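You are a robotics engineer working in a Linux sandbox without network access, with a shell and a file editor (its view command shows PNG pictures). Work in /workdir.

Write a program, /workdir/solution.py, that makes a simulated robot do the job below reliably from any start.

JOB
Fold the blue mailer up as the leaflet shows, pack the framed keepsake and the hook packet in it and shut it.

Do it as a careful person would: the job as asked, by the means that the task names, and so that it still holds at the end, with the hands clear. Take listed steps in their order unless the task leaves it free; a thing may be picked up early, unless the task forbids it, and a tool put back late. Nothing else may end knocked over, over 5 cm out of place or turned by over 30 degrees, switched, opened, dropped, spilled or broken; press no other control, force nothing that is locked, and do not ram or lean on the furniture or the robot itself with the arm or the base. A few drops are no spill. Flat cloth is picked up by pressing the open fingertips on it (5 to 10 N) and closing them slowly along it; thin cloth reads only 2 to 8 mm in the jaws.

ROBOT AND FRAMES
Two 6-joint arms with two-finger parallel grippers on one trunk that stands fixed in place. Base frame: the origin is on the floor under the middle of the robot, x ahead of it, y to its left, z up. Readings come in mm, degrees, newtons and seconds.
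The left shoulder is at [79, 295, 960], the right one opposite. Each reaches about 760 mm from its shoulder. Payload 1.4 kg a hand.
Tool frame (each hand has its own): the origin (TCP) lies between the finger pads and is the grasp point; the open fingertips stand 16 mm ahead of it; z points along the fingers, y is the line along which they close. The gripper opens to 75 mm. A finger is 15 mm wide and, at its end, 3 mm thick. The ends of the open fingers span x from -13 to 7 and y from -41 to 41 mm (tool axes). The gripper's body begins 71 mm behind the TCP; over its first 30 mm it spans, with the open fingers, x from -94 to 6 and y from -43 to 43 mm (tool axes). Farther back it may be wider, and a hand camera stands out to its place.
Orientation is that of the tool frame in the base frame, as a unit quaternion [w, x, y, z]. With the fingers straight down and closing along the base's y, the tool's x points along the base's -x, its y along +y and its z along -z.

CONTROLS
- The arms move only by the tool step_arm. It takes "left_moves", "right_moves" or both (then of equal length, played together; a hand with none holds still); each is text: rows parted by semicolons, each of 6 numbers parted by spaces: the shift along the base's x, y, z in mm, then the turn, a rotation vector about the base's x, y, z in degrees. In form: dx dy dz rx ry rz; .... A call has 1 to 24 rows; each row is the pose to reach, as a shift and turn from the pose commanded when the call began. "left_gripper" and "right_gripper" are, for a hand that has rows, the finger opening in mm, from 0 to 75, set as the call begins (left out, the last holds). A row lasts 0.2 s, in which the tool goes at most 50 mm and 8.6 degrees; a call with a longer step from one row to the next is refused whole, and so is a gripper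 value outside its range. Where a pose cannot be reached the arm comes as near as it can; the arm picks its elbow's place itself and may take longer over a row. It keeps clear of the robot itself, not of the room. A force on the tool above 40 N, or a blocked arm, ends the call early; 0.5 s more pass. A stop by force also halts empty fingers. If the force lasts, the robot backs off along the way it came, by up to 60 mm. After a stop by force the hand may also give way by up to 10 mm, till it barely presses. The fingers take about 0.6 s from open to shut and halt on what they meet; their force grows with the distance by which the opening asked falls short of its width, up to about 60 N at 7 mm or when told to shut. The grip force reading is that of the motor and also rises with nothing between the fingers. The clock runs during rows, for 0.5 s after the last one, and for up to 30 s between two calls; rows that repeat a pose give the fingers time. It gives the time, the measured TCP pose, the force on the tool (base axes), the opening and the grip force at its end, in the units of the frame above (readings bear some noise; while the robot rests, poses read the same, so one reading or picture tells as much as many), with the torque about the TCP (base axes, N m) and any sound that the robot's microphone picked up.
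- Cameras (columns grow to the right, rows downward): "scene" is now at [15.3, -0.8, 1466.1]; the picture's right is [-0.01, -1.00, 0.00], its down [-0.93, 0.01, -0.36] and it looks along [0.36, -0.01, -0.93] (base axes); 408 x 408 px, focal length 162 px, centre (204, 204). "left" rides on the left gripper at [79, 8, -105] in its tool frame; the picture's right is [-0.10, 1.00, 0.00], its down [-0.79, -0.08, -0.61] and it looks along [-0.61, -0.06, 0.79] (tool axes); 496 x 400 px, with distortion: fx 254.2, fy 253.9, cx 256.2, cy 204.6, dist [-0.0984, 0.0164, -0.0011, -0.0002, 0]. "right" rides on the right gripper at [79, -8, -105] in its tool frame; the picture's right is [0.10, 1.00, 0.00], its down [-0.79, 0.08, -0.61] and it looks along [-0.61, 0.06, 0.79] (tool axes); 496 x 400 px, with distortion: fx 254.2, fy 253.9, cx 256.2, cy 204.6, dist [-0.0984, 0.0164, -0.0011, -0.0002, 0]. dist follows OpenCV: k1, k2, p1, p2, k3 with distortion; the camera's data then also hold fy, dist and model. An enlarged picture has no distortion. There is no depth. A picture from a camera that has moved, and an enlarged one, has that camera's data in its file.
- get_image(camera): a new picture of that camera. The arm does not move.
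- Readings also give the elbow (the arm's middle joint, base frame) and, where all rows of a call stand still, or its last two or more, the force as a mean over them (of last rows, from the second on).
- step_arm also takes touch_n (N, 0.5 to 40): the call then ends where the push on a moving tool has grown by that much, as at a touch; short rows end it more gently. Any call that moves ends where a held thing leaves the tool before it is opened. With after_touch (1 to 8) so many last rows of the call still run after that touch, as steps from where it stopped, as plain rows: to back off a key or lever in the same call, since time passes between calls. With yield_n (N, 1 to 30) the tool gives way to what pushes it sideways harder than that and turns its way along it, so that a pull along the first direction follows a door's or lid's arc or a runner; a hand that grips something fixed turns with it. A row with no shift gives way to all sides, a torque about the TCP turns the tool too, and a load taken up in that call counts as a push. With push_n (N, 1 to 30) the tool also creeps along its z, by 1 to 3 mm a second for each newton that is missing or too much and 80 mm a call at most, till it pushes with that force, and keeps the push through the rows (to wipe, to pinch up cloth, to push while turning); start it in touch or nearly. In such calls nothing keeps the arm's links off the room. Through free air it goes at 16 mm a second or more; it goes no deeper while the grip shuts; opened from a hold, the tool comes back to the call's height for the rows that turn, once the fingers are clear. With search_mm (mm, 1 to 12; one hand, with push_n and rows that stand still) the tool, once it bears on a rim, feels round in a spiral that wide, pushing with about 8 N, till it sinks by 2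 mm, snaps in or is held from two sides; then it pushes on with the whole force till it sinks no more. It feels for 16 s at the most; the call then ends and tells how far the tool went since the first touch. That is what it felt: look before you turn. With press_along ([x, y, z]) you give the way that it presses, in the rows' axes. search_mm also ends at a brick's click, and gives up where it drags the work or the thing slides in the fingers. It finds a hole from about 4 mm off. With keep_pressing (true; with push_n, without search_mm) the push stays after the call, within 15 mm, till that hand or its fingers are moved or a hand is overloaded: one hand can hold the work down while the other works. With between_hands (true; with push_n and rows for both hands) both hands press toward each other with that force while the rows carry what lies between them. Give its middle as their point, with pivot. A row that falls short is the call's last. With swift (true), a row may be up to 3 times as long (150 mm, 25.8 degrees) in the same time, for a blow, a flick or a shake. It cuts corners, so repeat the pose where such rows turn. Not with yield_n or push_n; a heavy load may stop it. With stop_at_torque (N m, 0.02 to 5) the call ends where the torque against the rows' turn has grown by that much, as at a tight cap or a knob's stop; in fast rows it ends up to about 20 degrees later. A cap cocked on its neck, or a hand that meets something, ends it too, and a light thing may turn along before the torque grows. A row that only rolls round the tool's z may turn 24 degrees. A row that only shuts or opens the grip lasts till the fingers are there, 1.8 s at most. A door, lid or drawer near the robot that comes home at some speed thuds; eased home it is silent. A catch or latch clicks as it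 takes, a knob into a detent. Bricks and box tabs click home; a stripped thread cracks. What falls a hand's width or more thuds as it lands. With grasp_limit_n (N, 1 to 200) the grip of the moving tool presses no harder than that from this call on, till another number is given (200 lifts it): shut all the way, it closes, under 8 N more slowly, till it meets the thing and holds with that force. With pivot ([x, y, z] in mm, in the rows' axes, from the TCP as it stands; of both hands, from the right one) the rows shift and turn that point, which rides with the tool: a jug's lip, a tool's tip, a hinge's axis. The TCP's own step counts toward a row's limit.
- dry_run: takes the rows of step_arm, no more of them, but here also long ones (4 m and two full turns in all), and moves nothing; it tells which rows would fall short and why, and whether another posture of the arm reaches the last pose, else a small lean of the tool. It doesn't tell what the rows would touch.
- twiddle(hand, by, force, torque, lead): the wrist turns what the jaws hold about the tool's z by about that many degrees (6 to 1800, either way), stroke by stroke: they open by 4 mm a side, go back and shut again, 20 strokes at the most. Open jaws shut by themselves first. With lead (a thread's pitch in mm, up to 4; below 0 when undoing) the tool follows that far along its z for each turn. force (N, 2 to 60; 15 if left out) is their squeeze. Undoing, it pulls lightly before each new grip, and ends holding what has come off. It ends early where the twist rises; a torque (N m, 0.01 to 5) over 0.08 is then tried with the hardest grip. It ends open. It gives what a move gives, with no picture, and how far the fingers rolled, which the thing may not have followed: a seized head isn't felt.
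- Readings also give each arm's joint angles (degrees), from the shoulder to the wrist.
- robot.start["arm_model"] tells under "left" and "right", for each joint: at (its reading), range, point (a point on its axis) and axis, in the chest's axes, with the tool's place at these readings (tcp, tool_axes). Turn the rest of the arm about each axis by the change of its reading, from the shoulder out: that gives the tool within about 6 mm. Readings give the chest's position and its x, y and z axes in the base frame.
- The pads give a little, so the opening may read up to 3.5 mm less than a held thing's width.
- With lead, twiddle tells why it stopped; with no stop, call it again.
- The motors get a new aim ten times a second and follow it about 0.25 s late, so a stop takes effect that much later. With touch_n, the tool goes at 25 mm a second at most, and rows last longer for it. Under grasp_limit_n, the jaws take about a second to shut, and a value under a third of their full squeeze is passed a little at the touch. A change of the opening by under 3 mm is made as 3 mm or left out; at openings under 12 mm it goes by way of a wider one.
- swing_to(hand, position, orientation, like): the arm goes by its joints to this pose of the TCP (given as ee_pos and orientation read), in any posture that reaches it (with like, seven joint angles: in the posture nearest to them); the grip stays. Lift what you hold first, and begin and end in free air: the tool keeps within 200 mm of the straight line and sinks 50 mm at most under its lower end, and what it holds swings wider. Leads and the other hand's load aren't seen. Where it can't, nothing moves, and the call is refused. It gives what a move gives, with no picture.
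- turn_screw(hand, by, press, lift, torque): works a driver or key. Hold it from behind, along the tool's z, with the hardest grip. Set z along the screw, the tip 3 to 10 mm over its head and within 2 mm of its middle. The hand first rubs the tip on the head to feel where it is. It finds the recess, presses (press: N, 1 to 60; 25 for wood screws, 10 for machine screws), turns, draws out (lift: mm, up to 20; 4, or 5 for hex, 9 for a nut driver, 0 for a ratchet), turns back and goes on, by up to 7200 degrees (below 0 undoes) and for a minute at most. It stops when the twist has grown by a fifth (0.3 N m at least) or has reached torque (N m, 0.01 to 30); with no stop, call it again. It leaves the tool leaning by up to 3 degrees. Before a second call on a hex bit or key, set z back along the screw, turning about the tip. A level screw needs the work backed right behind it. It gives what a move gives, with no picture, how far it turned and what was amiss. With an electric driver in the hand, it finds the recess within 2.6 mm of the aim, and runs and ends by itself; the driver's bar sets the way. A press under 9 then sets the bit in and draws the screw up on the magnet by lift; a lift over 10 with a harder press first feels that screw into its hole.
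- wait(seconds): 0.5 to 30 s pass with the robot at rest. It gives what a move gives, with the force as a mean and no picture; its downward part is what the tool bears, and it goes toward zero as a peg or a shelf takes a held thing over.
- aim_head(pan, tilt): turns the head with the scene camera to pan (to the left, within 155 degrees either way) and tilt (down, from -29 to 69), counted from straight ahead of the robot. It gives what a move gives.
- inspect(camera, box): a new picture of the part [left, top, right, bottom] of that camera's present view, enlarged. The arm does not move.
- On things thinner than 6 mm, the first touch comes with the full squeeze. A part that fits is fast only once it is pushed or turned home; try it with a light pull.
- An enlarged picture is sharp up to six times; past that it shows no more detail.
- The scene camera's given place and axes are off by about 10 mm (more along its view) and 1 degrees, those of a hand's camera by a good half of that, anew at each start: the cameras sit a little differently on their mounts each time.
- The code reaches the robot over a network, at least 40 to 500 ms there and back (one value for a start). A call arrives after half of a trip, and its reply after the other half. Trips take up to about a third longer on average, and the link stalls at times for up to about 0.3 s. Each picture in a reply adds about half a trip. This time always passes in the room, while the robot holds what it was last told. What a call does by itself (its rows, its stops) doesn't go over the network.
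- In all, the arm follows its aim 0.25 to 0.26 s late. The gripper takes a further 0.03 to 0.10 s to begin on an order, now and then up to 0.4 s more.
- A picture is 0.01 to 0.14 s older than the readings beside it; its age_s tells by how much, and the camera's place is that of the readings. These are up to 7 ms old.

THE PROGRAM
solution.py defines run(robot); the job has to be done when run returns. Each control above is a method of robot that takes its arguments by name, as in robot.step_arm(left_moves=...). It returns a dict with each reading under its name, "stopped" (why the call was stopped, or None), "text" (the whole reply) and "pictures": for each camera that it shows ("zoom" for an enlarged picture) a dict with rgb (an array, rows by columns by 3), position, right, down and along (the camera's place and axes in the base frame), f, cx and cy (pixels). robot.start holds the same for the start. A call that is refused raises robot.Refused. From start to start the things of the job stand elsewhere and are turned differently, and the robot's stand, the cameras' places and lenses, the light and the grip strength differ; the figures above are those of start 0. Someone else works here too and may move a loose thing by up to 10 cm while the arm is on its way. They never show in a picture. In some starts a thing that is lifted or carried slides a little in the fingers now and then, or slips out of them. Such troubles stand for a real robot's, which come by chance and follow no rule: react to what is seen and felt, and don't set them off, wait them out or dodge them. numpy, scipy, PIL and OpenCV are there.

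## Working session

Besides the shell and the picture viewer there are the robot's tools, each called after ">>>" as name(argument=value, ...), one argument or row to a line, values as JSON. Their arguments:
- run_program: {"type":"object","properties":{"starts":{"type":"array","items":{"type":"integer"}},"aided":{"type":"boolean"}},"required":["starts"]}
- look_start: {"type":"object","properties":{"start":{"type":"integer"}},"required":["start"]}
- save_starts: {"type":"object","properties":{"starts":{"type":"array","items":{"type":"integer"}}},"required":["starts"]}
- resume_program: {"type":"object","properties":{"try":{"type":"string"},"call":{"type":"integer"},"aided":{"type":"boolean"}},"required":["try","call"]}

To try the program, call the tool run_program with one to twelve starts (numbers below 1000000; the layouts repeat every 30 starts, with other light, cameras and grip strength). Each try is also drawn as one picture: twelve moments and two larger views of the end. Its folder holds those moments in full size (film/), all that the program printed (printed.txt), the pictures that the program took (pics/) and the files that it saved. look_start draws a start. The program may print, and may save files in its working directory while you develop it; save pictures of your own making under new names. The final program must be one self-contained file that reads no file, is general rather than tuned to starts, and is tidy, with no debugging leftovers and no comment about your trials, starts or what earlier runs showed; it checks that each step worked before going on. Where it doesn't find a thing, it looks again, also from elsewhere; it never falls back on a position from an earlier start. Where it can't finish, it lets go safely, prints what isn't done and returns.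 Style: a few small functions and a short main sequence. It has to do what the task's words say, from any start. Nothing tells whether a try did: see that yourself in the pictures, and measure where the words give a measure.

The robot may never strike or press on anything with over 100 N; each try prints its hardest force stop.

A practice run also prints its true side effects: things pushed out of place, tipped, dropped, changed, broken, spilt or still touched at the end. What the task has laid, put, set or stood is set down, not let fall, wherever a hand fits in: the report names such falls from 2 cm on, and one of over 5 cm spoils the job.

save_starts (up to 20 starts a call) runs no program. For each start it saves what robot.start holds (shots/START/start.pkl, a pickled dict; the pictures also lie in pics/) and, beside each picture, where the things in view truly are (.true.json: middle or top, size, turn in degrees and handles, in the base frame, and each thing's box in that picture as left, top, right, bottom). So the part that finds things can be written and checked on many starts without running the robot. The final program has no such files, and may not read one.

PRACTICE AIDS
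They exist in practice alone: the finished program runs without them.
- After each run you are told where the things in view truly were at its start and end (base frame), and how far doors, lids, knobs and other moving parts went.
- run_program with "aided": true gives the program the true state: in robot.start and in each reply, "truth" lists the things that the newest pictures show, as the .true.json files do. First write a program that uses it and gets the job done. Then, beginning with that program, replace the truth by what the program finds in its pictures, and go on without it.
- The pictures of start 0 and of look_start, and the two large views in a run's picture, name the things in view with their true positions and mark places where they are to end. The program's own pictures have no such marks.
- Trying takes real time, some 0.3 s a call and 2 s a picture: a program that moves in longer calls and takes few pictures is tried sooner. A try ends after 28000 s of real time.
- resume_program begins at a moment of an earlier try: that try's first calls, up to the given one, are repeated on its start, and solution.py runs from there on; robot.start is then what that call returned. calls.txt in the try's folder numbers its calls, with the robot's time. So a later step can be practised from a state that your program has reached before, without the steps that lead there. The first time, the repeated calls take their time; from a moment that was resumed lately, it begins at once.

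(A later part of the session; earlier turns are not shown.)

```bash
cd /workdir/dev; ls; cat p0.py p1.py p2.py
```

```text
base.py
cal.py
cal2.py
cal3.py
dev.py
e1.py
e10.py
e11.py
e12.py
e13.py
e14.py
e15.py
e16.py
e17.py
e18.py
e19.py
e2.py
e20.py
e21.py
e22.py
e23.py
e3.py
e4.py
e5.py
e6.py
e7.py
e8.py
e9.py
fr.py
geo.py
kin.py
last
last.sh
lib.py
mk.sh
model.py
mont.py
p0.py
p1.py
p2.py
p3.py
p4.py
p5.py
p6.py
p7.py
plan.py
search.py
"""Fold the blue roll-end mailer, pack the keepsake and the hook packet, and shut the lid.

Lengths are in mm, angles in degrees, forces in N.  The mailer's own frame has its origin on the table under the middle
of the floor panel, u (x) toward the lid and v (y) to the left.
"""
import re

import cv2
import numpy as np
from scipy import ndimage
from scipy.optimize import least_squares
from scipy.spatial.transform import Rotation

TABLE = 740.0
SIDES = {'left': 1, 'right': -1}
DOWN = np.diag([-1.0, 1.0, -1.0])
TIP = np.array([-1.0, 0.0, 16.0])


class GiveUp(Exception):
    """A step could not be completed."""


# ---------------------------------------------------------------- geometry

def rot(x=0.0, y=0.0, z=0.0):
    return cv2.Rodrigues(np.radians(np.array([x, y, z], float)))[0]


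def turn_of(R):
    return Rotation.from_matrix(R).as_rotvec(degrees=True)


def pose(R=np.eye(3), p=(0, 0, 0)):
    T = np.eye(4)
    T[:3, :3], T[:3, 3] = R, p
    return T


def apply(T, points):
    return np.asarray(points, float) @ T[:3, :3].T + T[:3, 3]


def inv(T):
    return pose(T[:3, :3].T, -T[:3, :3].T @ T[:3, 3])


def about(point, axis, angle):
    R = rot(*np.multiply(axis, angle))
    return pose(R, point - R @ point)


def flat_pose(x, y, yaw):
    return pose(rot(z=yaw), (x, y, TABLE))


def nudge(x):
    """A small pose change from three shifts and three turns."""
    return pose(rot(*x[3:6]), x[:3])


def square(R):
    U, _, V = np.linalg.svd(R)
    return U @ V


def unit(v):
    return np.asarray(v, float) / np.linalg.norm(v)


def sind(a):
    return np.sin(np.radians(a))


def cosd(a):
    return np.cos(np.radians(a))


def between(A, B, t):
    """The tool pose a share t of the way from A to B, with the fingertips on a straight line."""
    R = rot(*turn_of(B[:3, :3] @ A[:3, :3].T) * t) @ A[:3, :3]
    return pose(R, (1 - t) * apply(A, TIP) + t * apply(B, TIP) - R @ TIP)


def gap(A, B):
    """Distance of the fingertips and angle between two tool poses."""
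    return np.linalg.norm(apply(A, TIP) - apply(B, TIP)), np.linalg.norm(turn_of(A[:3, :3] @ B[:3, :3].T))


def read_pose(reading, side):
    w, x, y, z = reading[side + '_orientation']
    return pose(Rotation.from_quat([x, y, z, w]).as_matrix(), reading[side + '_ee_pos'])


# ---------------------------------------------------------------- arms

JOINTS = [0, 1, 3, 4, 5, 6]
LINK_KG = np.array([0, 1.47, 0.98, 0.47, 0.4, 0.7])
SAG = np.array([0, 0.075, 0.05, 0.2, 0.15, 0])            # degrees per N m of weight
PLAY = np.array([0, 0, 0, 0.12, 0.08, 0.2])               # degrees, taken up by the weight
STIFFNESS = np.array([1.4, 1.4, 1.4, 0.19, 0.19, 0.19])   # N m per degree
FRICTION = np.array([0.25, 1.1, 0.8, 0.65, 0.65, 0.8])    # degrees by which a moving joint trails
SLOWNESS = np.array([0, 0, 0, 0.6, 0.6, 0.6])             # rows by which a joint lags behind the others


class Arm:
    """Kinematics of one arm: as the motors report it, and as calibrated."""

    def __init__(self, start, side):
        model = start['arm_model'][side]
        chest = pose(square(np.array(start['chest axes']).T), start['chest position'])
        self.side = side
        self.zero = np.array(model['at'])[JOINTS]
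        self.low, self.high = np.array(model['range'])[JOINTS].T
        self.points = apply(chest, np.array(model['point'])[JOINTS])
        self.axes = np.array([chest[:3, :3] @ unit(model['axis'][j]) for j in JOINTS])
        self.tool = chest @ pose(square(np.array(model['tool_axes']).T), model['tcp'])
        self.offset, self.stand, self.mount = np.zeros(6), np.eye(4), np.eye(4)
        self.trail, self.heading = {1: FRICTION.copy(), -1: FRICTION.copy()}, np.zeros(6)
        self.q, self.command, self.goal, self.push = self.zero, self.tool, self.tool, np.zeros(6)
        self.opening = start[side + '_opening']

    def chain(self, q):
        """Nominal tool pose, and a point on and the direction of each joint axis."""
        T, points, axes = np.eye(4), [], []
        for point, axis, angle in zip(self.points, self.axes, q - self.zero):
            points.append(apply(T, point))
            axes.append(T[:3, :3] @ axis)
            T = T @ about(point, axis, angle)
        return T @ self.tool, np.array(points), np.array(axes)

    def sag(self, q):
        T, p, axes = self.chain(q)
        centres = np.array([p[0], (p[1] + p[2]) / 2, (p[2] + p[3]) / 2, p[4], p[5], apply(T, (-40, 0, -85))])
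        lever = np.array([LINK_KG[j:] @ (centres[j:] - p[j]) for j in range(6)])
        torque = (axes * np.cross(lever, (0, 0, -9.81e-3))).sum(1)
        return SAG * torque + PLAY * np.tanh(torque / [0.03, 0.03, 0.03, 0.03, 0.03, 0.002])

    def true(self, q=None):
        q = self.q if q is None else q
        return self.stand @ self.chain(q + self.offset + self.sag(q))[0]

    def jacobian(self, q):
        """Nominal tool pose; fingertip shift (mm) and tool turn (degrees) per degree of each joint."""
        T, points, axes = self.chain(q)
        return T, np.vstack([np.radians(np.cross(axes, apply(T, TIP) - points)).T, axes.T])

    def nominal_joints(self, T, q, shift=0.0, margin=0.0):
        """Joint angles for a pose.  Out of reach, the fingertips keep their place and the orientation gives way."""
        low, high = self.low + margin, self.high - margin
        low[2] += 3 * margin
        weight = np.array([1, 1, 1, 0.15, 0.15, 0.15])
        q = np.clip(q, low, high)
        for _ in range(60):
            A, J = self.jacobian(q + shift)
            error = weight * np.r_[apply(T, TIP) - apply(A, TIP), turn_of(T[:3, :3] @ A[:3, :3].T)]
            J = weight[:, None] * J
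            for _ in range(3):
                step = np.linalg.solve(J.T @ J + (2e-4 + 3e-3 * np.linalg.norm(error)) * np.eye(6), J.T @ error)
                stuck = ((q <= low) & (step < 0)) | ((q >= high) & (step > 0))
                if not stuck.any():
                    break
                J[:, stuck] = 0
            size = np.abs(step).max()
            q = np.clip(q + step * min(1, 15 / (size + 1e-9)), low, high)
            if size < 0.01:
                break
        return q

    def joints_for(self, T, q=None):
        """Motor angles that put the true tool at T."""
        q = self.q if q is None else q
        for _ in range(2):
            q = self.nominal_joints(inv(self.stand) @ T, q, self.offset + self.sag(q), margin=3.0)
        return q

    def update(self, reading):
        self.q = self.nominal_joints(read_pose(reading, self.side), np.array(reading[self.side + '_joint angles'])[JOINTS])
        self.opening = reading[self.side + '_opening']

    def lead(self):
        """Degrees by which each joint's command has to run ahead against its friction."""
        return self.heading * np.where(self.heading > 0, self.trail[1], self.trail[-1])

    def learn_friction(self):
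        """Correct the lead by what the free arm has missed its goal by."""
        miss = self.heading * (self.joints_for(self.goal) - self.q)
        for way, trail in self.trail.items():
            trail[:] = np.clip(trail + miss * (self.heading == way), -0.5, FRICTION + 1.5)

    def lack(self):
        """The further force at the fingertips that would bring them to their goal."""
        J = self.jacobian(self.q)[1][:3]
        softness = np.degrees(J / STIFFNESS @ J.T) / 1000
        return np.linalg.solve(softness + 0.3 * np.eye(3), apply(self.goal, TIP) - apply(self.true(), TIP))

    def commands(self, path, push):
        """Poses to command so that the soft, sticky joints follow the path, with a force and moment at the fingertips."""
        joints, out = [self.q], []
        for T in path:
            joints.append(self.joints_for(T, joints[-1]))
        last = self.q
        for q, ahead, force in zip(joints[1:], joints[2:] + joints[-1:], push):
            give = self.jacobian(q)[1].T @ np.r_[np.degrees(force[:3]), force[3:]] / 1000 * (1 / STIFFNESS + SAG)
            moving = np.abs(q - last) > 0.08
            self.heading, last = np.where(moving, np.sign(q - last), self.heading), np.where(moving, q, last)
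            q = q + give + self.lead() + SLOWNESS * (ahead - q)
            out.append(self.chain(np.clip(q, self.low + 0.3, self.high - 0.3))[0])
        return out


class Rig:
    """The robot: both arms, the cameras and what is known of the mailer."""

    def __init__(self, robot):
        self.robot = robot
        self.reading = robot.start
        self.arms = {side: Arm(robot.start, side) for side in SIDES}
        self.head_fix = np.eye(4)
        self.head_view = robot.start['pictures']['scene']
        self.box = None
        self.angles = {}
        self.clicks = 0

    def call(self, name, **arguments):
        reply = getattr(self.robot, name)(**arguments)
        if 'left_ee_pos' in reply:
            self.reading = reply
            self.clicks += reply['text'].count('click')
            for arm in self.arms.values():
                arm.update(reply)
        return reply

    def send(self, commands, carrying=False, **options):
        """Play commanded poses, split into rows of a length that is allowed."""
        rows = {side: [] for side in commands}
        last = {side: self.arms[side].command for side in commands}
        for step in zip(*commands.values()):
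            step = dict(zip(commands, step))
            sizes = [max(np.linalg.norm(T[:3, 3] - last[s][:3, 3]) / 44, gap(T, last[s])[1] / 8) for s, T in step.items()]
            count = int(max(sizes)) + 1
            for side, T in step.items():
                rows[side] += [between(last[side], T, (i + 1) / count) for i in range(count)]
            last = step
        done, count = 0, len(rows[side])
        while done < count:
            for side, poses in rows.items():
                arm, poses = self.arms[side], poses[done:done + 24]
                moves = [np.r_[T[:3, 3] - arm.command[:3, 3], turn_of(T[:3, :3] @ arm.command[:3, :3].T)] for T in poses]
                options[side + '_moves'] = '; '.join(' '.join('%.3f' % x for x in move) for move in moves)
                arm.command = poses[-1]
            reply = self.call('step_arm', **options)
            if reply['stopped'] or 'out of reach' in reply['text']:
                row = re.search(r'row (\d+).*left the tool', reply['stopped'] or '')
                go_on = bool(row) and not carrying
                self.recover(SIDES if reply['stopped'] else rows, rows, go_on)
                if not go_on:
                    return False
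                rest = {side: poses[min(done + int(row[1]), count - 1):] for side, poses in rows.items()}
                return self.send(rest, **{key: value for key, value in options.items() if not key.endswith('_moves')})
            done += 24
        return True

    def recover(self, sides, moving, go_on):
        """After a stop, make the places where the hands rest their commanded poses, and renew any pressure."""
        pressing = {side: [self.arms[side].command] for side in sides if side not in moving and self.arms[side].push.any()}
        for side in sides:
            arm = self.arms[side]
            arm.command = read_pose(self.reading, side)
            if side in moving and not go_on:
                arm.goal, arm.push = arm.true(), np.zeros(6)
            try:
                self.call('swing_to', hand=side, position=self.reading[side + '_ee_pos'],
                          orientation=self.reading[side + '_orientation'], like=self.reading[side + '_joint angles'])
            except self.robot.Refused:
                pass
        if pressing:
            self.send(pressing, carrying=True)

    def move(self, left=None, right=None, pace=20, grip=None, push=None, hold=0, rows=1, **options):
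        """Take one or both tools through true poses, by at most `pace` mm a row.

        grip and push map a side to its finger opening and to the force that it is to exert.
        """
        ways = {side: way if isinstance(way, list) else [way]
                for side, way in (('left', left), ('right', right)) if way is not None}
        for side, opening in (grip or {}).items():
            options[side + '_gripper'] = opening
            ways.setdefault(side, [self.arms[side].goal])
        legs = max(len(way) for way in ways.values())
        ways = {side: [self.arms[side].goal] + way + way[-1:] * (legs - len(way)) for side, way in ways.items()}
        counts = [int(max(max(d / pace, a / pace * 5) for d, a in (gap(w[i], w[i + 1]) for w in ways.values()))) + 1
                  for i in range(legs)]
        counts[-1] += max(0, rows - sum(counts))
        commands = {}
        for side, way in ways.items():
            arm = self.arms[side]
            path = [between(way[i], way[i + 1], (k + 1) / n) for i, n in enumerate(counts) for k in range(n)]
            force = np.r_[(push or {}).get(side, ()), np.zeros(6)][:6]
            commands[side] = arm.commands(path, np.linspace(np.r_[arm.push, 0, 0, 0][:6], force, len(path) + 1)[1:])
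            commands[side] += commands[side][-1:] * hold
            arm.goal, arm.push = way[-1], force
        return self.send(commands, **options)

    def force_through(self, side, way, forces=None, most=12, **options):
        """Follow a way against a load: at each pose, push harder by what the fingertips have fallen short."""
        arm, extra = self.arms[side], np.zeros(3)
        for T, force in zip(way, np.zeros((len(way), 3)) if forces is None else forces):
            self.move(push={side: force + extra}, hold=1, **{side: T}, **options)
            extra += 0.8 * arm.lack()
            extra *= min(1, most / np.linalg.norm(extra))

    def settle(self, *sides, within=1.0):
        """Bring free hands right onto their goals."""
        self.call('wait', seconds=0.5)
        for _ in range(3):
            off = {side: arm.goal for side in sides for arm in [self.arms[side]] if gap(arm.true(), arm.goal)[0] > within}
            if not off:
                return
            for side in off:
                self.arms[side].learn_friction()
            self.move(hold=2, **off)

    def swing(self, pace=7, **targets):
        """Go to joint angles in free air."""
        count = int(max(np.abs(q - self.arms[side].q).max() for side, q in targets.items()) / pace) + 1
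        commands = {}
        for side, q in targets.items():
            arm = self.arms[side]
            arm.heading = np.sign(q - arm.q)
            commands[side] = [arm.chain(arm.q + (q - arm.q) * (i + 1) / count + arm.lead())[0]
                              for i in range(count)]
            arm.goal = arm.true(q)
        return self.send(commands)


# ---------------------------------------------------------------- the mailer

CARD = 2.8


def mirrored(half):
    """Close an outline given for the left half of the blank."""
    return half + [(u, -v) for u, v in reversed(half)]


def blank_panels():
    """name -> (parent panel, point on the crease, crease axis, outline in the flat blank)."""
    notch = [(-121.5 + 10.5 * cosd(a), 10.5 * sind(a)) for a in (15, 45, 90)]
    corner = [(276.5 + 20 * sind(a), 67 + 20 * cosd(a)) for a in (0, 30, 60, 90)]
    panels = {'floor': (None, (0, 0), (0, 0), mirrored([(-61.5, 103.2), (61.5, 103.2)])),
              'front': ('floor', (-61.5, 0), (0, 1), mirrored(notch + [(-121.5, 100), (-61.5, 100)])),
              'back': ('floor', (61.5, 0), (0, -1), mirrored([(61.5, 100), (122.5, 100)])),
              'lid': ('back', (122.5, 0), (0, -1), mirrored([(122.5, 92), (242.5, 92)])),
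              'tuck': ('lid', (242.5, 0), (0, -1), mirrored([(242.5, 87)] + corner))}
    ear = [(64, 100), (64, 152), (68.5, 157), (103.5, 157), (118, 131), (119.5, 100)]
    wing = [(124.5, 92), (126, 101), (134, 114), (147, 126), (175, 143.5), (217, 143.5), (235.5, 92)]
    paired = {'front ear': ('front', 100, [(-u, v) for u, v in ear]),
              'back ear': ('back', 100, ear),
              'outer': ('floor', 103.2, [(-62, 103.2), (-62, 164.3), (62, 164.3), (62, 103.2)]),
              'rim': ('outer', 164.3, [(-58, 164.3), (-58, 171), (58, 171), (58, 164.3)]),
              'inner': ('rim', 171, [(-58, 171), (-55, 229.8), (55, 229.8), (58, 171)]),
              'wing': ('lid', 92, wing)}
    for side, s in SIDES.items():
        for name, (parent, at, outline) in paired.items():
            parent = f'{side} {parent}' if parent in paired else parent
            panels[f'{side} {name}'] = (parent, (0, s * at), (s, 0), [(u, s * v) for u, v in outline])
    return panels


PANELS = blank_panels()
SLOTS = [[(t * u, s * v) for u, v in ((19, 94.5), (45, 94.5), (45, 99), (19, 99))] for s in (1, -1) for t in (1, -1)]


def panel_frames(box, angles):
    """name -> transform from flat-blank coordinates (z = 0 in the middle of the card) to the base frame."""
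    frames = {}
    for name, (parent, at, axis, _) in PANELS.items():
        if parent is None:
            frames[name] = box @ pose(p=(0, 0, CARD / 2))
        else:
            frames[name] = frames[parent] @ about(np.array([*at, 0.0]), (*axis, 0), angles.get(name, 0))
    return frames


def blank_mask(per_mm, reach=340, yaw=0):
    """The flat blank drawn from above, rows along x and columns along y, the floor panel in the middle."""
    mask = np.zeros((int(2 * reach * per_mm),) * 2, np.uint8)
    for outline, value in [(panel[3], 1) for panel in PANELS.values()] + [(slot, 0) for slot in SLOTS]:
        points = (np.array(outline) @ rot(z=yaw)[:2, :2].T + reach) * per_mm
        cv2.fillPoly(mask, [np.round(points[:, ::-1] * 16).astype(np.int32)], value, shift=4)
    return mask


def outline_field():
    """A function that gives the signed distance of points from the flat blank's outline."""
    mask = blank_mask(4)
    field = ((ndimage.distance_transform_edt(1 - mask) - ndimage.distance_transform_edt(mask)) / 4 + 0.12).astype(np.float32)
    return lambda p: ndimage.map_coordinates(field, (p[:, :2].T + 340) * 4, order=1, mode='nearest', output=float)
```

```bash
cd /workdir/dev; cat p3.py p4.py p5.py
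```

```text
# ---------------------------------------------------------------- cameras

class View:
    """A picture with its lens and the camera's pose."""

    def __init__(self, picture):
        self.rgb = picture['rgb']
        self.K = np.array([[picture['f'], 0, picture['cx']], [0, picture.get('fy', picture['f']), picture['cy']], [0, 0, 1]])
        self.dist = np.array(picture.get('dist', np.zeros(5)), float)
        self.pose = pose(square(np.array([picture['right'], picture['down'], picture['along']]).T), picture['position'])

    def project(self, points, camera=None):
        """Pixel coordinates, with whole numbers at the middle of pixels."""
        p = apply(inv(self.pose if camera is None else camera), points)
        xy = p[..., :2] / np.maximum(p[..., 2:], 5)
        r2 = np.minimum((xy ** 2).sum(-1, keepdims=True), 3)
        xy = xy * (1 + self.dist[0] * r2 + self.dist[1] * r2 ** 2)
        return xy * self.K.diagonal()[:2] + self.K[:2, 2] - 0.5

    def rays(self, pixels):
        """Directions in the camera's own axes, of length one along its view."""
        xy = cv2.undistortPointsIter(np.reshape(np.add(pixels, 0.5), (-1, 1, 2)), self.K, self.dist * [1, 1, 0, 0, 0],
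                                     None, None, (3, 30, 1e-9))
        return np.c_[xy.reshape(-1, 2), np.ones(len(xy))]

    def from_above(self, corner, size, per_mm, z):
        """The picture laid onto a level plane, rows along x and columns along y."""
        x, y = np.meshgrid(*(corner[i] + np.arange(int(size[i] * per_mm)) / per_mm for i in (0, 1)), indexing='ij')
        pixels = self.project(np.dstack([x, y, np.full_like(x, z)])).astype(np.float32)
        return cv2.remap(self.rgb, pixels, None, cv2.INTER_LINEAR)


def on_plane(camera, rays, z):
    """Where rays meet the level plane at z, and how far that is along the view."""
    directions = rays @ camera[:3, :3].T
    depth = (z - camera[2, 3]) / np.minimum(directions[:, 2], -0.05)
    return camera[:3, 3] + depth[:, None] * directions, depth


def head_view(rig, around=None, radius=200):
    """A picture of the scene camera, enlarged round a point if one is given."""
    if around is None:
        rig.head_view = rig.call('get_image', camera='scene')['pictures']['scene']
        view = View(rig.head_view)
    else:
        whole = View(rig.head_view)
        half = np.clip(whole.K[0, 0] * radius / apply(inv(whole.pose), around)[2], 34, 200)
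        x, y = np.clip(whole.project(around), half, whole.rgb.shape[0] - half)
        box = [int(round(c)) for c in (x - half, y - half, x + half, y + half)]
        view = View(rig.call('inspect', camera='scene', box=box)['pictures']['zoom'])
    view.pose = view.pose @ rig.head_fix
    return view


def hand_view(rig, side):
    """A picture of a hand's camera, posed by the calibrated arm."""
    arm = rig.arms[side]
    view = View(rig.call('get_image', camera=side)['pictures'][side])
    view.q, view.seat = arm.q, inv(read_pose(rig.reading, side)) @ view.pose
    view.pose = arm.true() @ view.seat @ arm.mount
    return view


def blue_mask(rgb):
    smooth = cv2.GaussianBlur(rgb.astype(np.float32), (0, 0), 0.7)
    red, blue = smooth[..., 0], smooth[..., 2]
    return ((blue - red) / (blue + red + 10) > 0.22).astype(np.uint8)


def blank_edge(view):
    """Rays to the border of the largest blue patch, where it meets something lighter."""
    smooth = cv2.GaussianBlur(view.rgb.astype(np.float32), (0, 0), 0.7)
    count, labels, stats, _ = cv2.connectedComponentsWithStats(blue_mask(view.rgb))
    if count < 2:
        return np.zeros((0, 3))
    patch = (labels == 1 + np.argmax(stats[1:, 4])).astype(np.uint8)
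    points = np.vstack([c[:, 0] for c in cv2.findContours(patch, cv2.RETR_LIST, cv2.CHAIN_APPROX_NONE)[0]])[::3]
    soft = cv2.GaussianBlur(patch.astype(np.float32), (0, 0), 2)
    normals = -np.dstack([cv2.Sobel(soft, -1, 1, 0), cv2.Sobel(soft, -1, 0, 1)])[points[:, 1], points[:, 0]]
    strength = np.linalg.norm(normals, axis=1)
    keep = (strength > 0.9) & (points > 6).all(1) & (points < np.array(patch.shape[::-1]) - 7).all(1)
    if not keep.any():
        return np.zeros((0, 3))
    points, normals = points[keep], normals[keep] / strength[keep, None]
    steps = np.arange(-5, 6.01, 0.25)
    across = cv2.remap(smooth, (points[:, None] + steps[:, None] * normals[:, None]).astype(np.float32), None, cv2.INTER_LINEAR)
    blueness = across[..., 2] - across[..., 0]
    first = np.argmax(blueness < 0.5 * blueness[:, :4].mean(1, keepdims=True), axis=1)
    keep = (first > 4) & (across[:, -1, 0] > 1.8 * across[:, 0, 0])
    if not keep.any():
        return np.zeros((0, 3))
    return view.rays((points + (steps[first] - 0.125)[:, None] * normals)[keep])


def find_blank(rig):
    """Rough pose of the flat blank from the whole scene picture, or None."""
    corner, per_mm = np.array([-200, -800]), 0.2
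    blue = blue_mask(head_view(rig).from_above(corner, (1400, 1700), per_mm, TABLE)).astype(np.float32)
    best = (0.7, None)
    for yaw in range(-180, 180, 3):
        mask = blank_mask(per_mm, yaw=yaw)
        ring = cv2.dilate(mask, np.ones((7, 7), np.uint8)) - mask
        _, score, _, (column, row) = cv2.minMaxLoc(cv2.matchTemplate(blue, mask - ring.astype(np.float32), cv2.TM_CCORR))
        if score / mask.sum() > best[0]:
            best = (score / mask.sum(), (*(corner + 340 + np.array([row, column]) / per_mm), yaw))
    return best[1]


def finger_points(views):
    """Rays to the two open fingertips, which stay dark in all of a hand's pictures, with their places on the tool."""
    light = np.max([view.rgb.max(2) for view in views], axis=0).astype(np.float32)
    found = []
    for point in ((6.9, -38.6, 16), (6.9, 38.6, 16)):
        x, y = np.round(views[0].project(point, views[0].seat)).astype(int) - 35
        window = cv2.resize(light[y:y + 70, x:x + 70], None, fx=4, fy=4, interpolation=cv2.INTER_CUBIC)
        level = (np.percentile(window, 3) + np.percentile(window[:40], 30)) / 2
        _, labels, stats, _ = cv2.connectedComponentsWithStats((window < level).astype(np.uint8))
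        finger = 1 + np.argmax(stats[1:, 4])
        top = stats[finger, 1]
        if 2 < top < 250:
            column = np.nonzero(labels[top + 8] == finger)[0].mean() + 0.5
            found.append((views[0].rays([x + column / 4 - 0.5, y + top / 4 - 0.5])[0], np.array(point)))
    return found


# ---------------------------------------------------------------- calibration

def park(rig, *sides):
    """Swing arms out of the scene camera's way."""
    rig.swing(**{side: np.array([-40.0, 10, 105, 60, 90, -20]) for side in sides or SIDES})


def viewing_joints(arm, box, count=9):
    """Postures that show the blank to the hand's camera from well-spread directions, in a short order."""
    s, rng, found = SIDES[arm.side], np.random.default_rng(0), []
    for _ in range(1500):
        q = rng.uniform([-10, 5, 30, -40, 50, -70], [65, 75, 135, 70, 130, 100])
        T = arm.true(q)
        camera, along = apply(inv(box) @ T, (79, 0, -105)), (inv(box) @ T)[:3, :3] @ (-0.61, 0, 0.79)
        spot = camera - along * camera[2] / min(along[2], -0.01)
        if (820 < T[2, 3] < 910 and T[2, 2] < -0.5 and along[2] < -0.45 and 150 < camera[2] < 290 and s * T[1, 3] > -120
                and apply(inv(box), T[:3, 3])[0] < 190 and abs(spot[0] - 60) < 150 and abs(spot[1]) < 170):
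            found.append(q)
    if len(found) < count:
        raise GiveUp(f'the {arm.side} hand cannot get a view of the mailer')
    found, chosen = np.array(found), [found[0]]
    while len(chosen) < count:
        chosen.append(found[np.argmax(np.min([np.linalg.norm((found - q) * [2, 2, 1, 1, 1.5, 0.7], axis=1) for q in chosen], 0))])
    order = [arm.q]
    while chosen:
        order.append(chosen.pop(int(np.argmin([np.abs(q - order[-1]).max() for q in chosen]))))
    return order[1:]


def fit_calibration(rig, place, hand_views, scene_view):
    """Fit joint offsets, camera mounts and the blank's pose to the blank's outline.  Returns the share that fits."""
    distance = outline_field()
    edges = {view: blank_edge(view) for view in [scene_view] + sum(hand_views.values(), [])}
    bent = {view: view.q + rig.arms[side].sag(view.q) for side, views in hand_views.items() for view in views}
    fingers = {side: finger_points(views) for side, views in hand_views.items()}
    arm_spread = [1.0, 2, 2, 2.5, 2.5, 2.5] + [6, 6, 9, 0.6, 0.6, 0.6] + [1.5, 1.5, 0.7, 0.4, 0.4]
    spread = np.array([30, 30, 3] + [10, 10, 20, 1, 1, 1] + arm_spread * 2)

    def unpack(x):
        for arm, part in zip(rig.arms.values(), x[9:].reshape(2, -1)):
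            arm.offset, arm.mount = part[:6], nudge(part[6:12])
            arm.stand = pose(p=part[12:15]) @ about(arm.points[0], (*part[15:], 0), 1)
        rig.box, rig.head_fix = flat_pose(*(place + x[:3])), nudge(x[3:9])

    def misfit(view, camera):
        points, depth = on_plane(inv(rig.box) @ camera, edges[view], CARD)
        return distance(points) / depth * view.K[0, 0]

    def residuals(x):
        unpack(x)
        parts = [misfit(scene_view, scene_view.pose @ rig.head_fix)]
        for side, views in hand_views.items():
            arm = rig.arms[side]
            parts += [misfit(v, arm.stand @ arm.chain(bent[v] + arm.offset)[0] @ v.seat @ arm.mount) for v in views]
            for ray, point in fingers[side]:
                seen = apply(inv(views[0].seat @ arm.mount), point)
                parts.append(np.tile(254 * (seen / seen[2] - ray)[:2], 25))
        return np.concatenate(parts + [np.tile(x / spread, 9)])

    x = np.zeros(len(spread))
    for scale in (20, 6, 2, 1):
        fit = least_squares(residuals, x, loss='cauchy', f_scale=scale, x_scale=spread, max_nfev=12)
        x = fit.x
    unpack(x)
    return np.mean(np.abs(fit.fun) < 2)


def calibrate(rig):
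    """Find the blank and, with it as the pattern, learn where the hands and cameras truly are."""
    for arm in rig.arms.values():
        arm.command = arm.goal = read_pose(rig.reading, arm.side)
    rig.move(grip={'left': 75, 'right': 75})
    park(rig)
    for pan, tilt in ((5, 62), (25, 55), (-20, 55), (5, 62)):
        rig.call('aim_head', pan=pan, tilt=tilt)
        rig.head_fix = np.eye(4)
        place = find_blank(rig)
        if place is None:
            continue
        box, views = flat_pose(*place), {}
        for side, arm in rig.arms.items():
            views[side] = []
            for q in viewing_joints(arm, box):
                rig.swing(**{side: q})
                rig.call('wait', seconds=0.5)
                views[side].append(hand_view(rig, side))
            park(rig, side)
        if fit_calibration(rig, np.array(place), views, head_view(rig, apply(box, (80, 0, 0)), 300)) > 0.8:
            return
    raise GiveUp('the flat mailer was not found')


# ---------------------------------------------------------------- basic moves

CORNER = np.array([5.0, 0.0, 16.0])   # the fingertips' foremost corner when the hand leans toward its camera


def hand(yaw=0.0, roll=0.0, pitch=0.0):
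    """Fingers down, then leaned back by pitch and to the right by roll, then turned by yaw."""
    return rot(z=yaw) @ rot(x=roll) @ rot(y=-pitch) @ DOWN


def tool(rig, place, R, point=TIP):
    """The tool pose with one of its points at a place in the mailer's frame."""
    return rig.box @ pose(R, np.asarray(place, float) - R @ point)


def raised(T, height):
    return pose(p=(0, 0, height)) @ T


def hold_down(rig, side, place, R, force=30, opening=30):
    """Press the fingertips on the mailer and leave them there."""
    on = tool(rig, (*place, CARD), R, CORNER)
    rig.move(grip={side: opening}, pace=40, grasp_limit_n=200, **{side: [raised(on, 120), raised(on, 12)]})
    rig.settle(side, within=2)
    rig.move(push={side: (0, 0, -4)}, pace=6, **{side: on})
    rig.move(push={side: (0, 0, -force)}, rows=4, **{side: on})


def let_up(rig, side, height=120):
    """Take the pressure off, then lift the hand."""
    goal = rig.arms[side].goal
    rig.move(rows=3, **{side: goal})
    rig.move(pace=30, **{side: [raised(goal, 10), raised(goal, height)]})


# ---------------------------------------------------------------- working on a crease

APEX = 5.0   # tool x of the fingertips' foremost corner


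class Crease:
    """A hand at work on one crease.  Places are (out, up): along the unfolded flap and off its inner face."""

    def __init__(self, rig, side, name, along, length, flip=False):
        self.rig, self.side, self.arm, self.name = rig, side, rig.arms[side], name
        self.parent, at, axis, _ = PANELS[name]
        self.length, self.sign = length, -1 if flip else 1
        self.local = pose(np.array([(*axis, 0), (-axis[1], axis[0], 0), (0, 0, 1)], float).T, (*(at + along * np.abs(axis)), 0))

    def frame(self, **angles):
        return panel_frames(self.rig.box, {**self.rig.angles, **angles})[self.parent] @ self.local

    def tool(self, place, tilt, pitch, finger=0.0, **angles):
        """The tool pose with a point between the fingertips, `finger` mm toward the outer one, at a place.

        Tilt leans the hand over the parent panel, pitch leans it toward its camera.
        """
        R = rot(x=tilt) @ rot(z=90 - 90 * self.sign) @ rot(y=-pitch) @ DOWN
        return self.frame(**angles) @ pose(R, (0, *place) - R @ (APEX, self.sign * finger, 16))

    def pressing(self, force, opening=0.0):
        """Force and moment for pressing the inner fingertip on the table."""
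        force = np.array([0, 0, -force])
        return {self.side: np.r_[force, np.cross(-self.frame()[:3, 1] * opening / 2, force)]}

    def move(self, way, opening=None, **options):
        return self.rig.move(grip=None if opening is None else {self.side: opening}, **{self.side: way}, **options)

    def prise(self, pitch, press, squeeze, tilts):
        """Lever a flat flap up by its edge with one finger, while the other presses beside the crease."""
        wide = min(self.length + 14, 74)
        foot = np.array([self.length + 6 - wide, CARD / 2])

        def at(tilt, opening, height=0.0):
            return self.tool(foot + (0, height), tilt, pitch, -opening / 2)

        self.move([at(-2.5, wide, 110), at(-2.5, wide, 8)], wide, pace=40)
        self.rig.settle(self.side)
        self.move(at(-2.5, wide, -1), push=self.pressing(4), pace=4)
        self.move(at(-2.5, wide), push=self.pressing(press), rows=4)
        self.move(at(-2.5, wide - 6), 0, push=self.pressing(press), grasp_limit_n=squeeze, hold=5)
        for tilt in tilts:
            if self.arm.opening < self.length - 15:
                break
            self.move(at(tilt, self.arm.opening), push=self.pressing(press, self.arm.opening), hold=12 * (tilt == tilts[-1]))
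        held = self.arm.opening > self.length - 15
        self.move(at(tilt, wide), wide, push=self.pressing(8, wide), grasp_limit_n=200, hold=1)
        self.move(at(tilt, wide, 12))
        return held

    def edge(self, angle, short=0.0):
        return (self.length - short) * np.array([cosd(angle), sind(angle)])

    def take(self, rest, tilt, pitch, depth, grip):
        """Close the fingers on a flap that stands `rest` degrees open, which turns it into line with them."""
        def at(angle, opening):
            return self.tool(self.edge(angle) - depth * np.array([-sind(tilt), cosd(tilt)]), tilt, pitch, opening / 2)

        wide = min(74, depth / np.tan(np.radians(rest - tilt)) + 20)
        outside = self.tool(self.edge(rest) + (8, 0) - depth * np.array([-sind(tilt), cosd(tilt)]), tilt, pitch, wide / 2)
        self.move([self.tool(self.edge(rest) + (25, 25), tilt, pitch, wide / 2), outside], wide, pace=25)
        for opening in (45, 30, 18, 10):
            if opening < wide - 12:
                self.move(at(tilt + np.degrees(np.arctan2(depth, opening - CARD)), opening), opening, push=self.pressing(3), rows=2)
        self.move(at(tilt + 90, CARD), 0, push=self.pressing(3), grasp_limit_n=grip, hold=4)
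```

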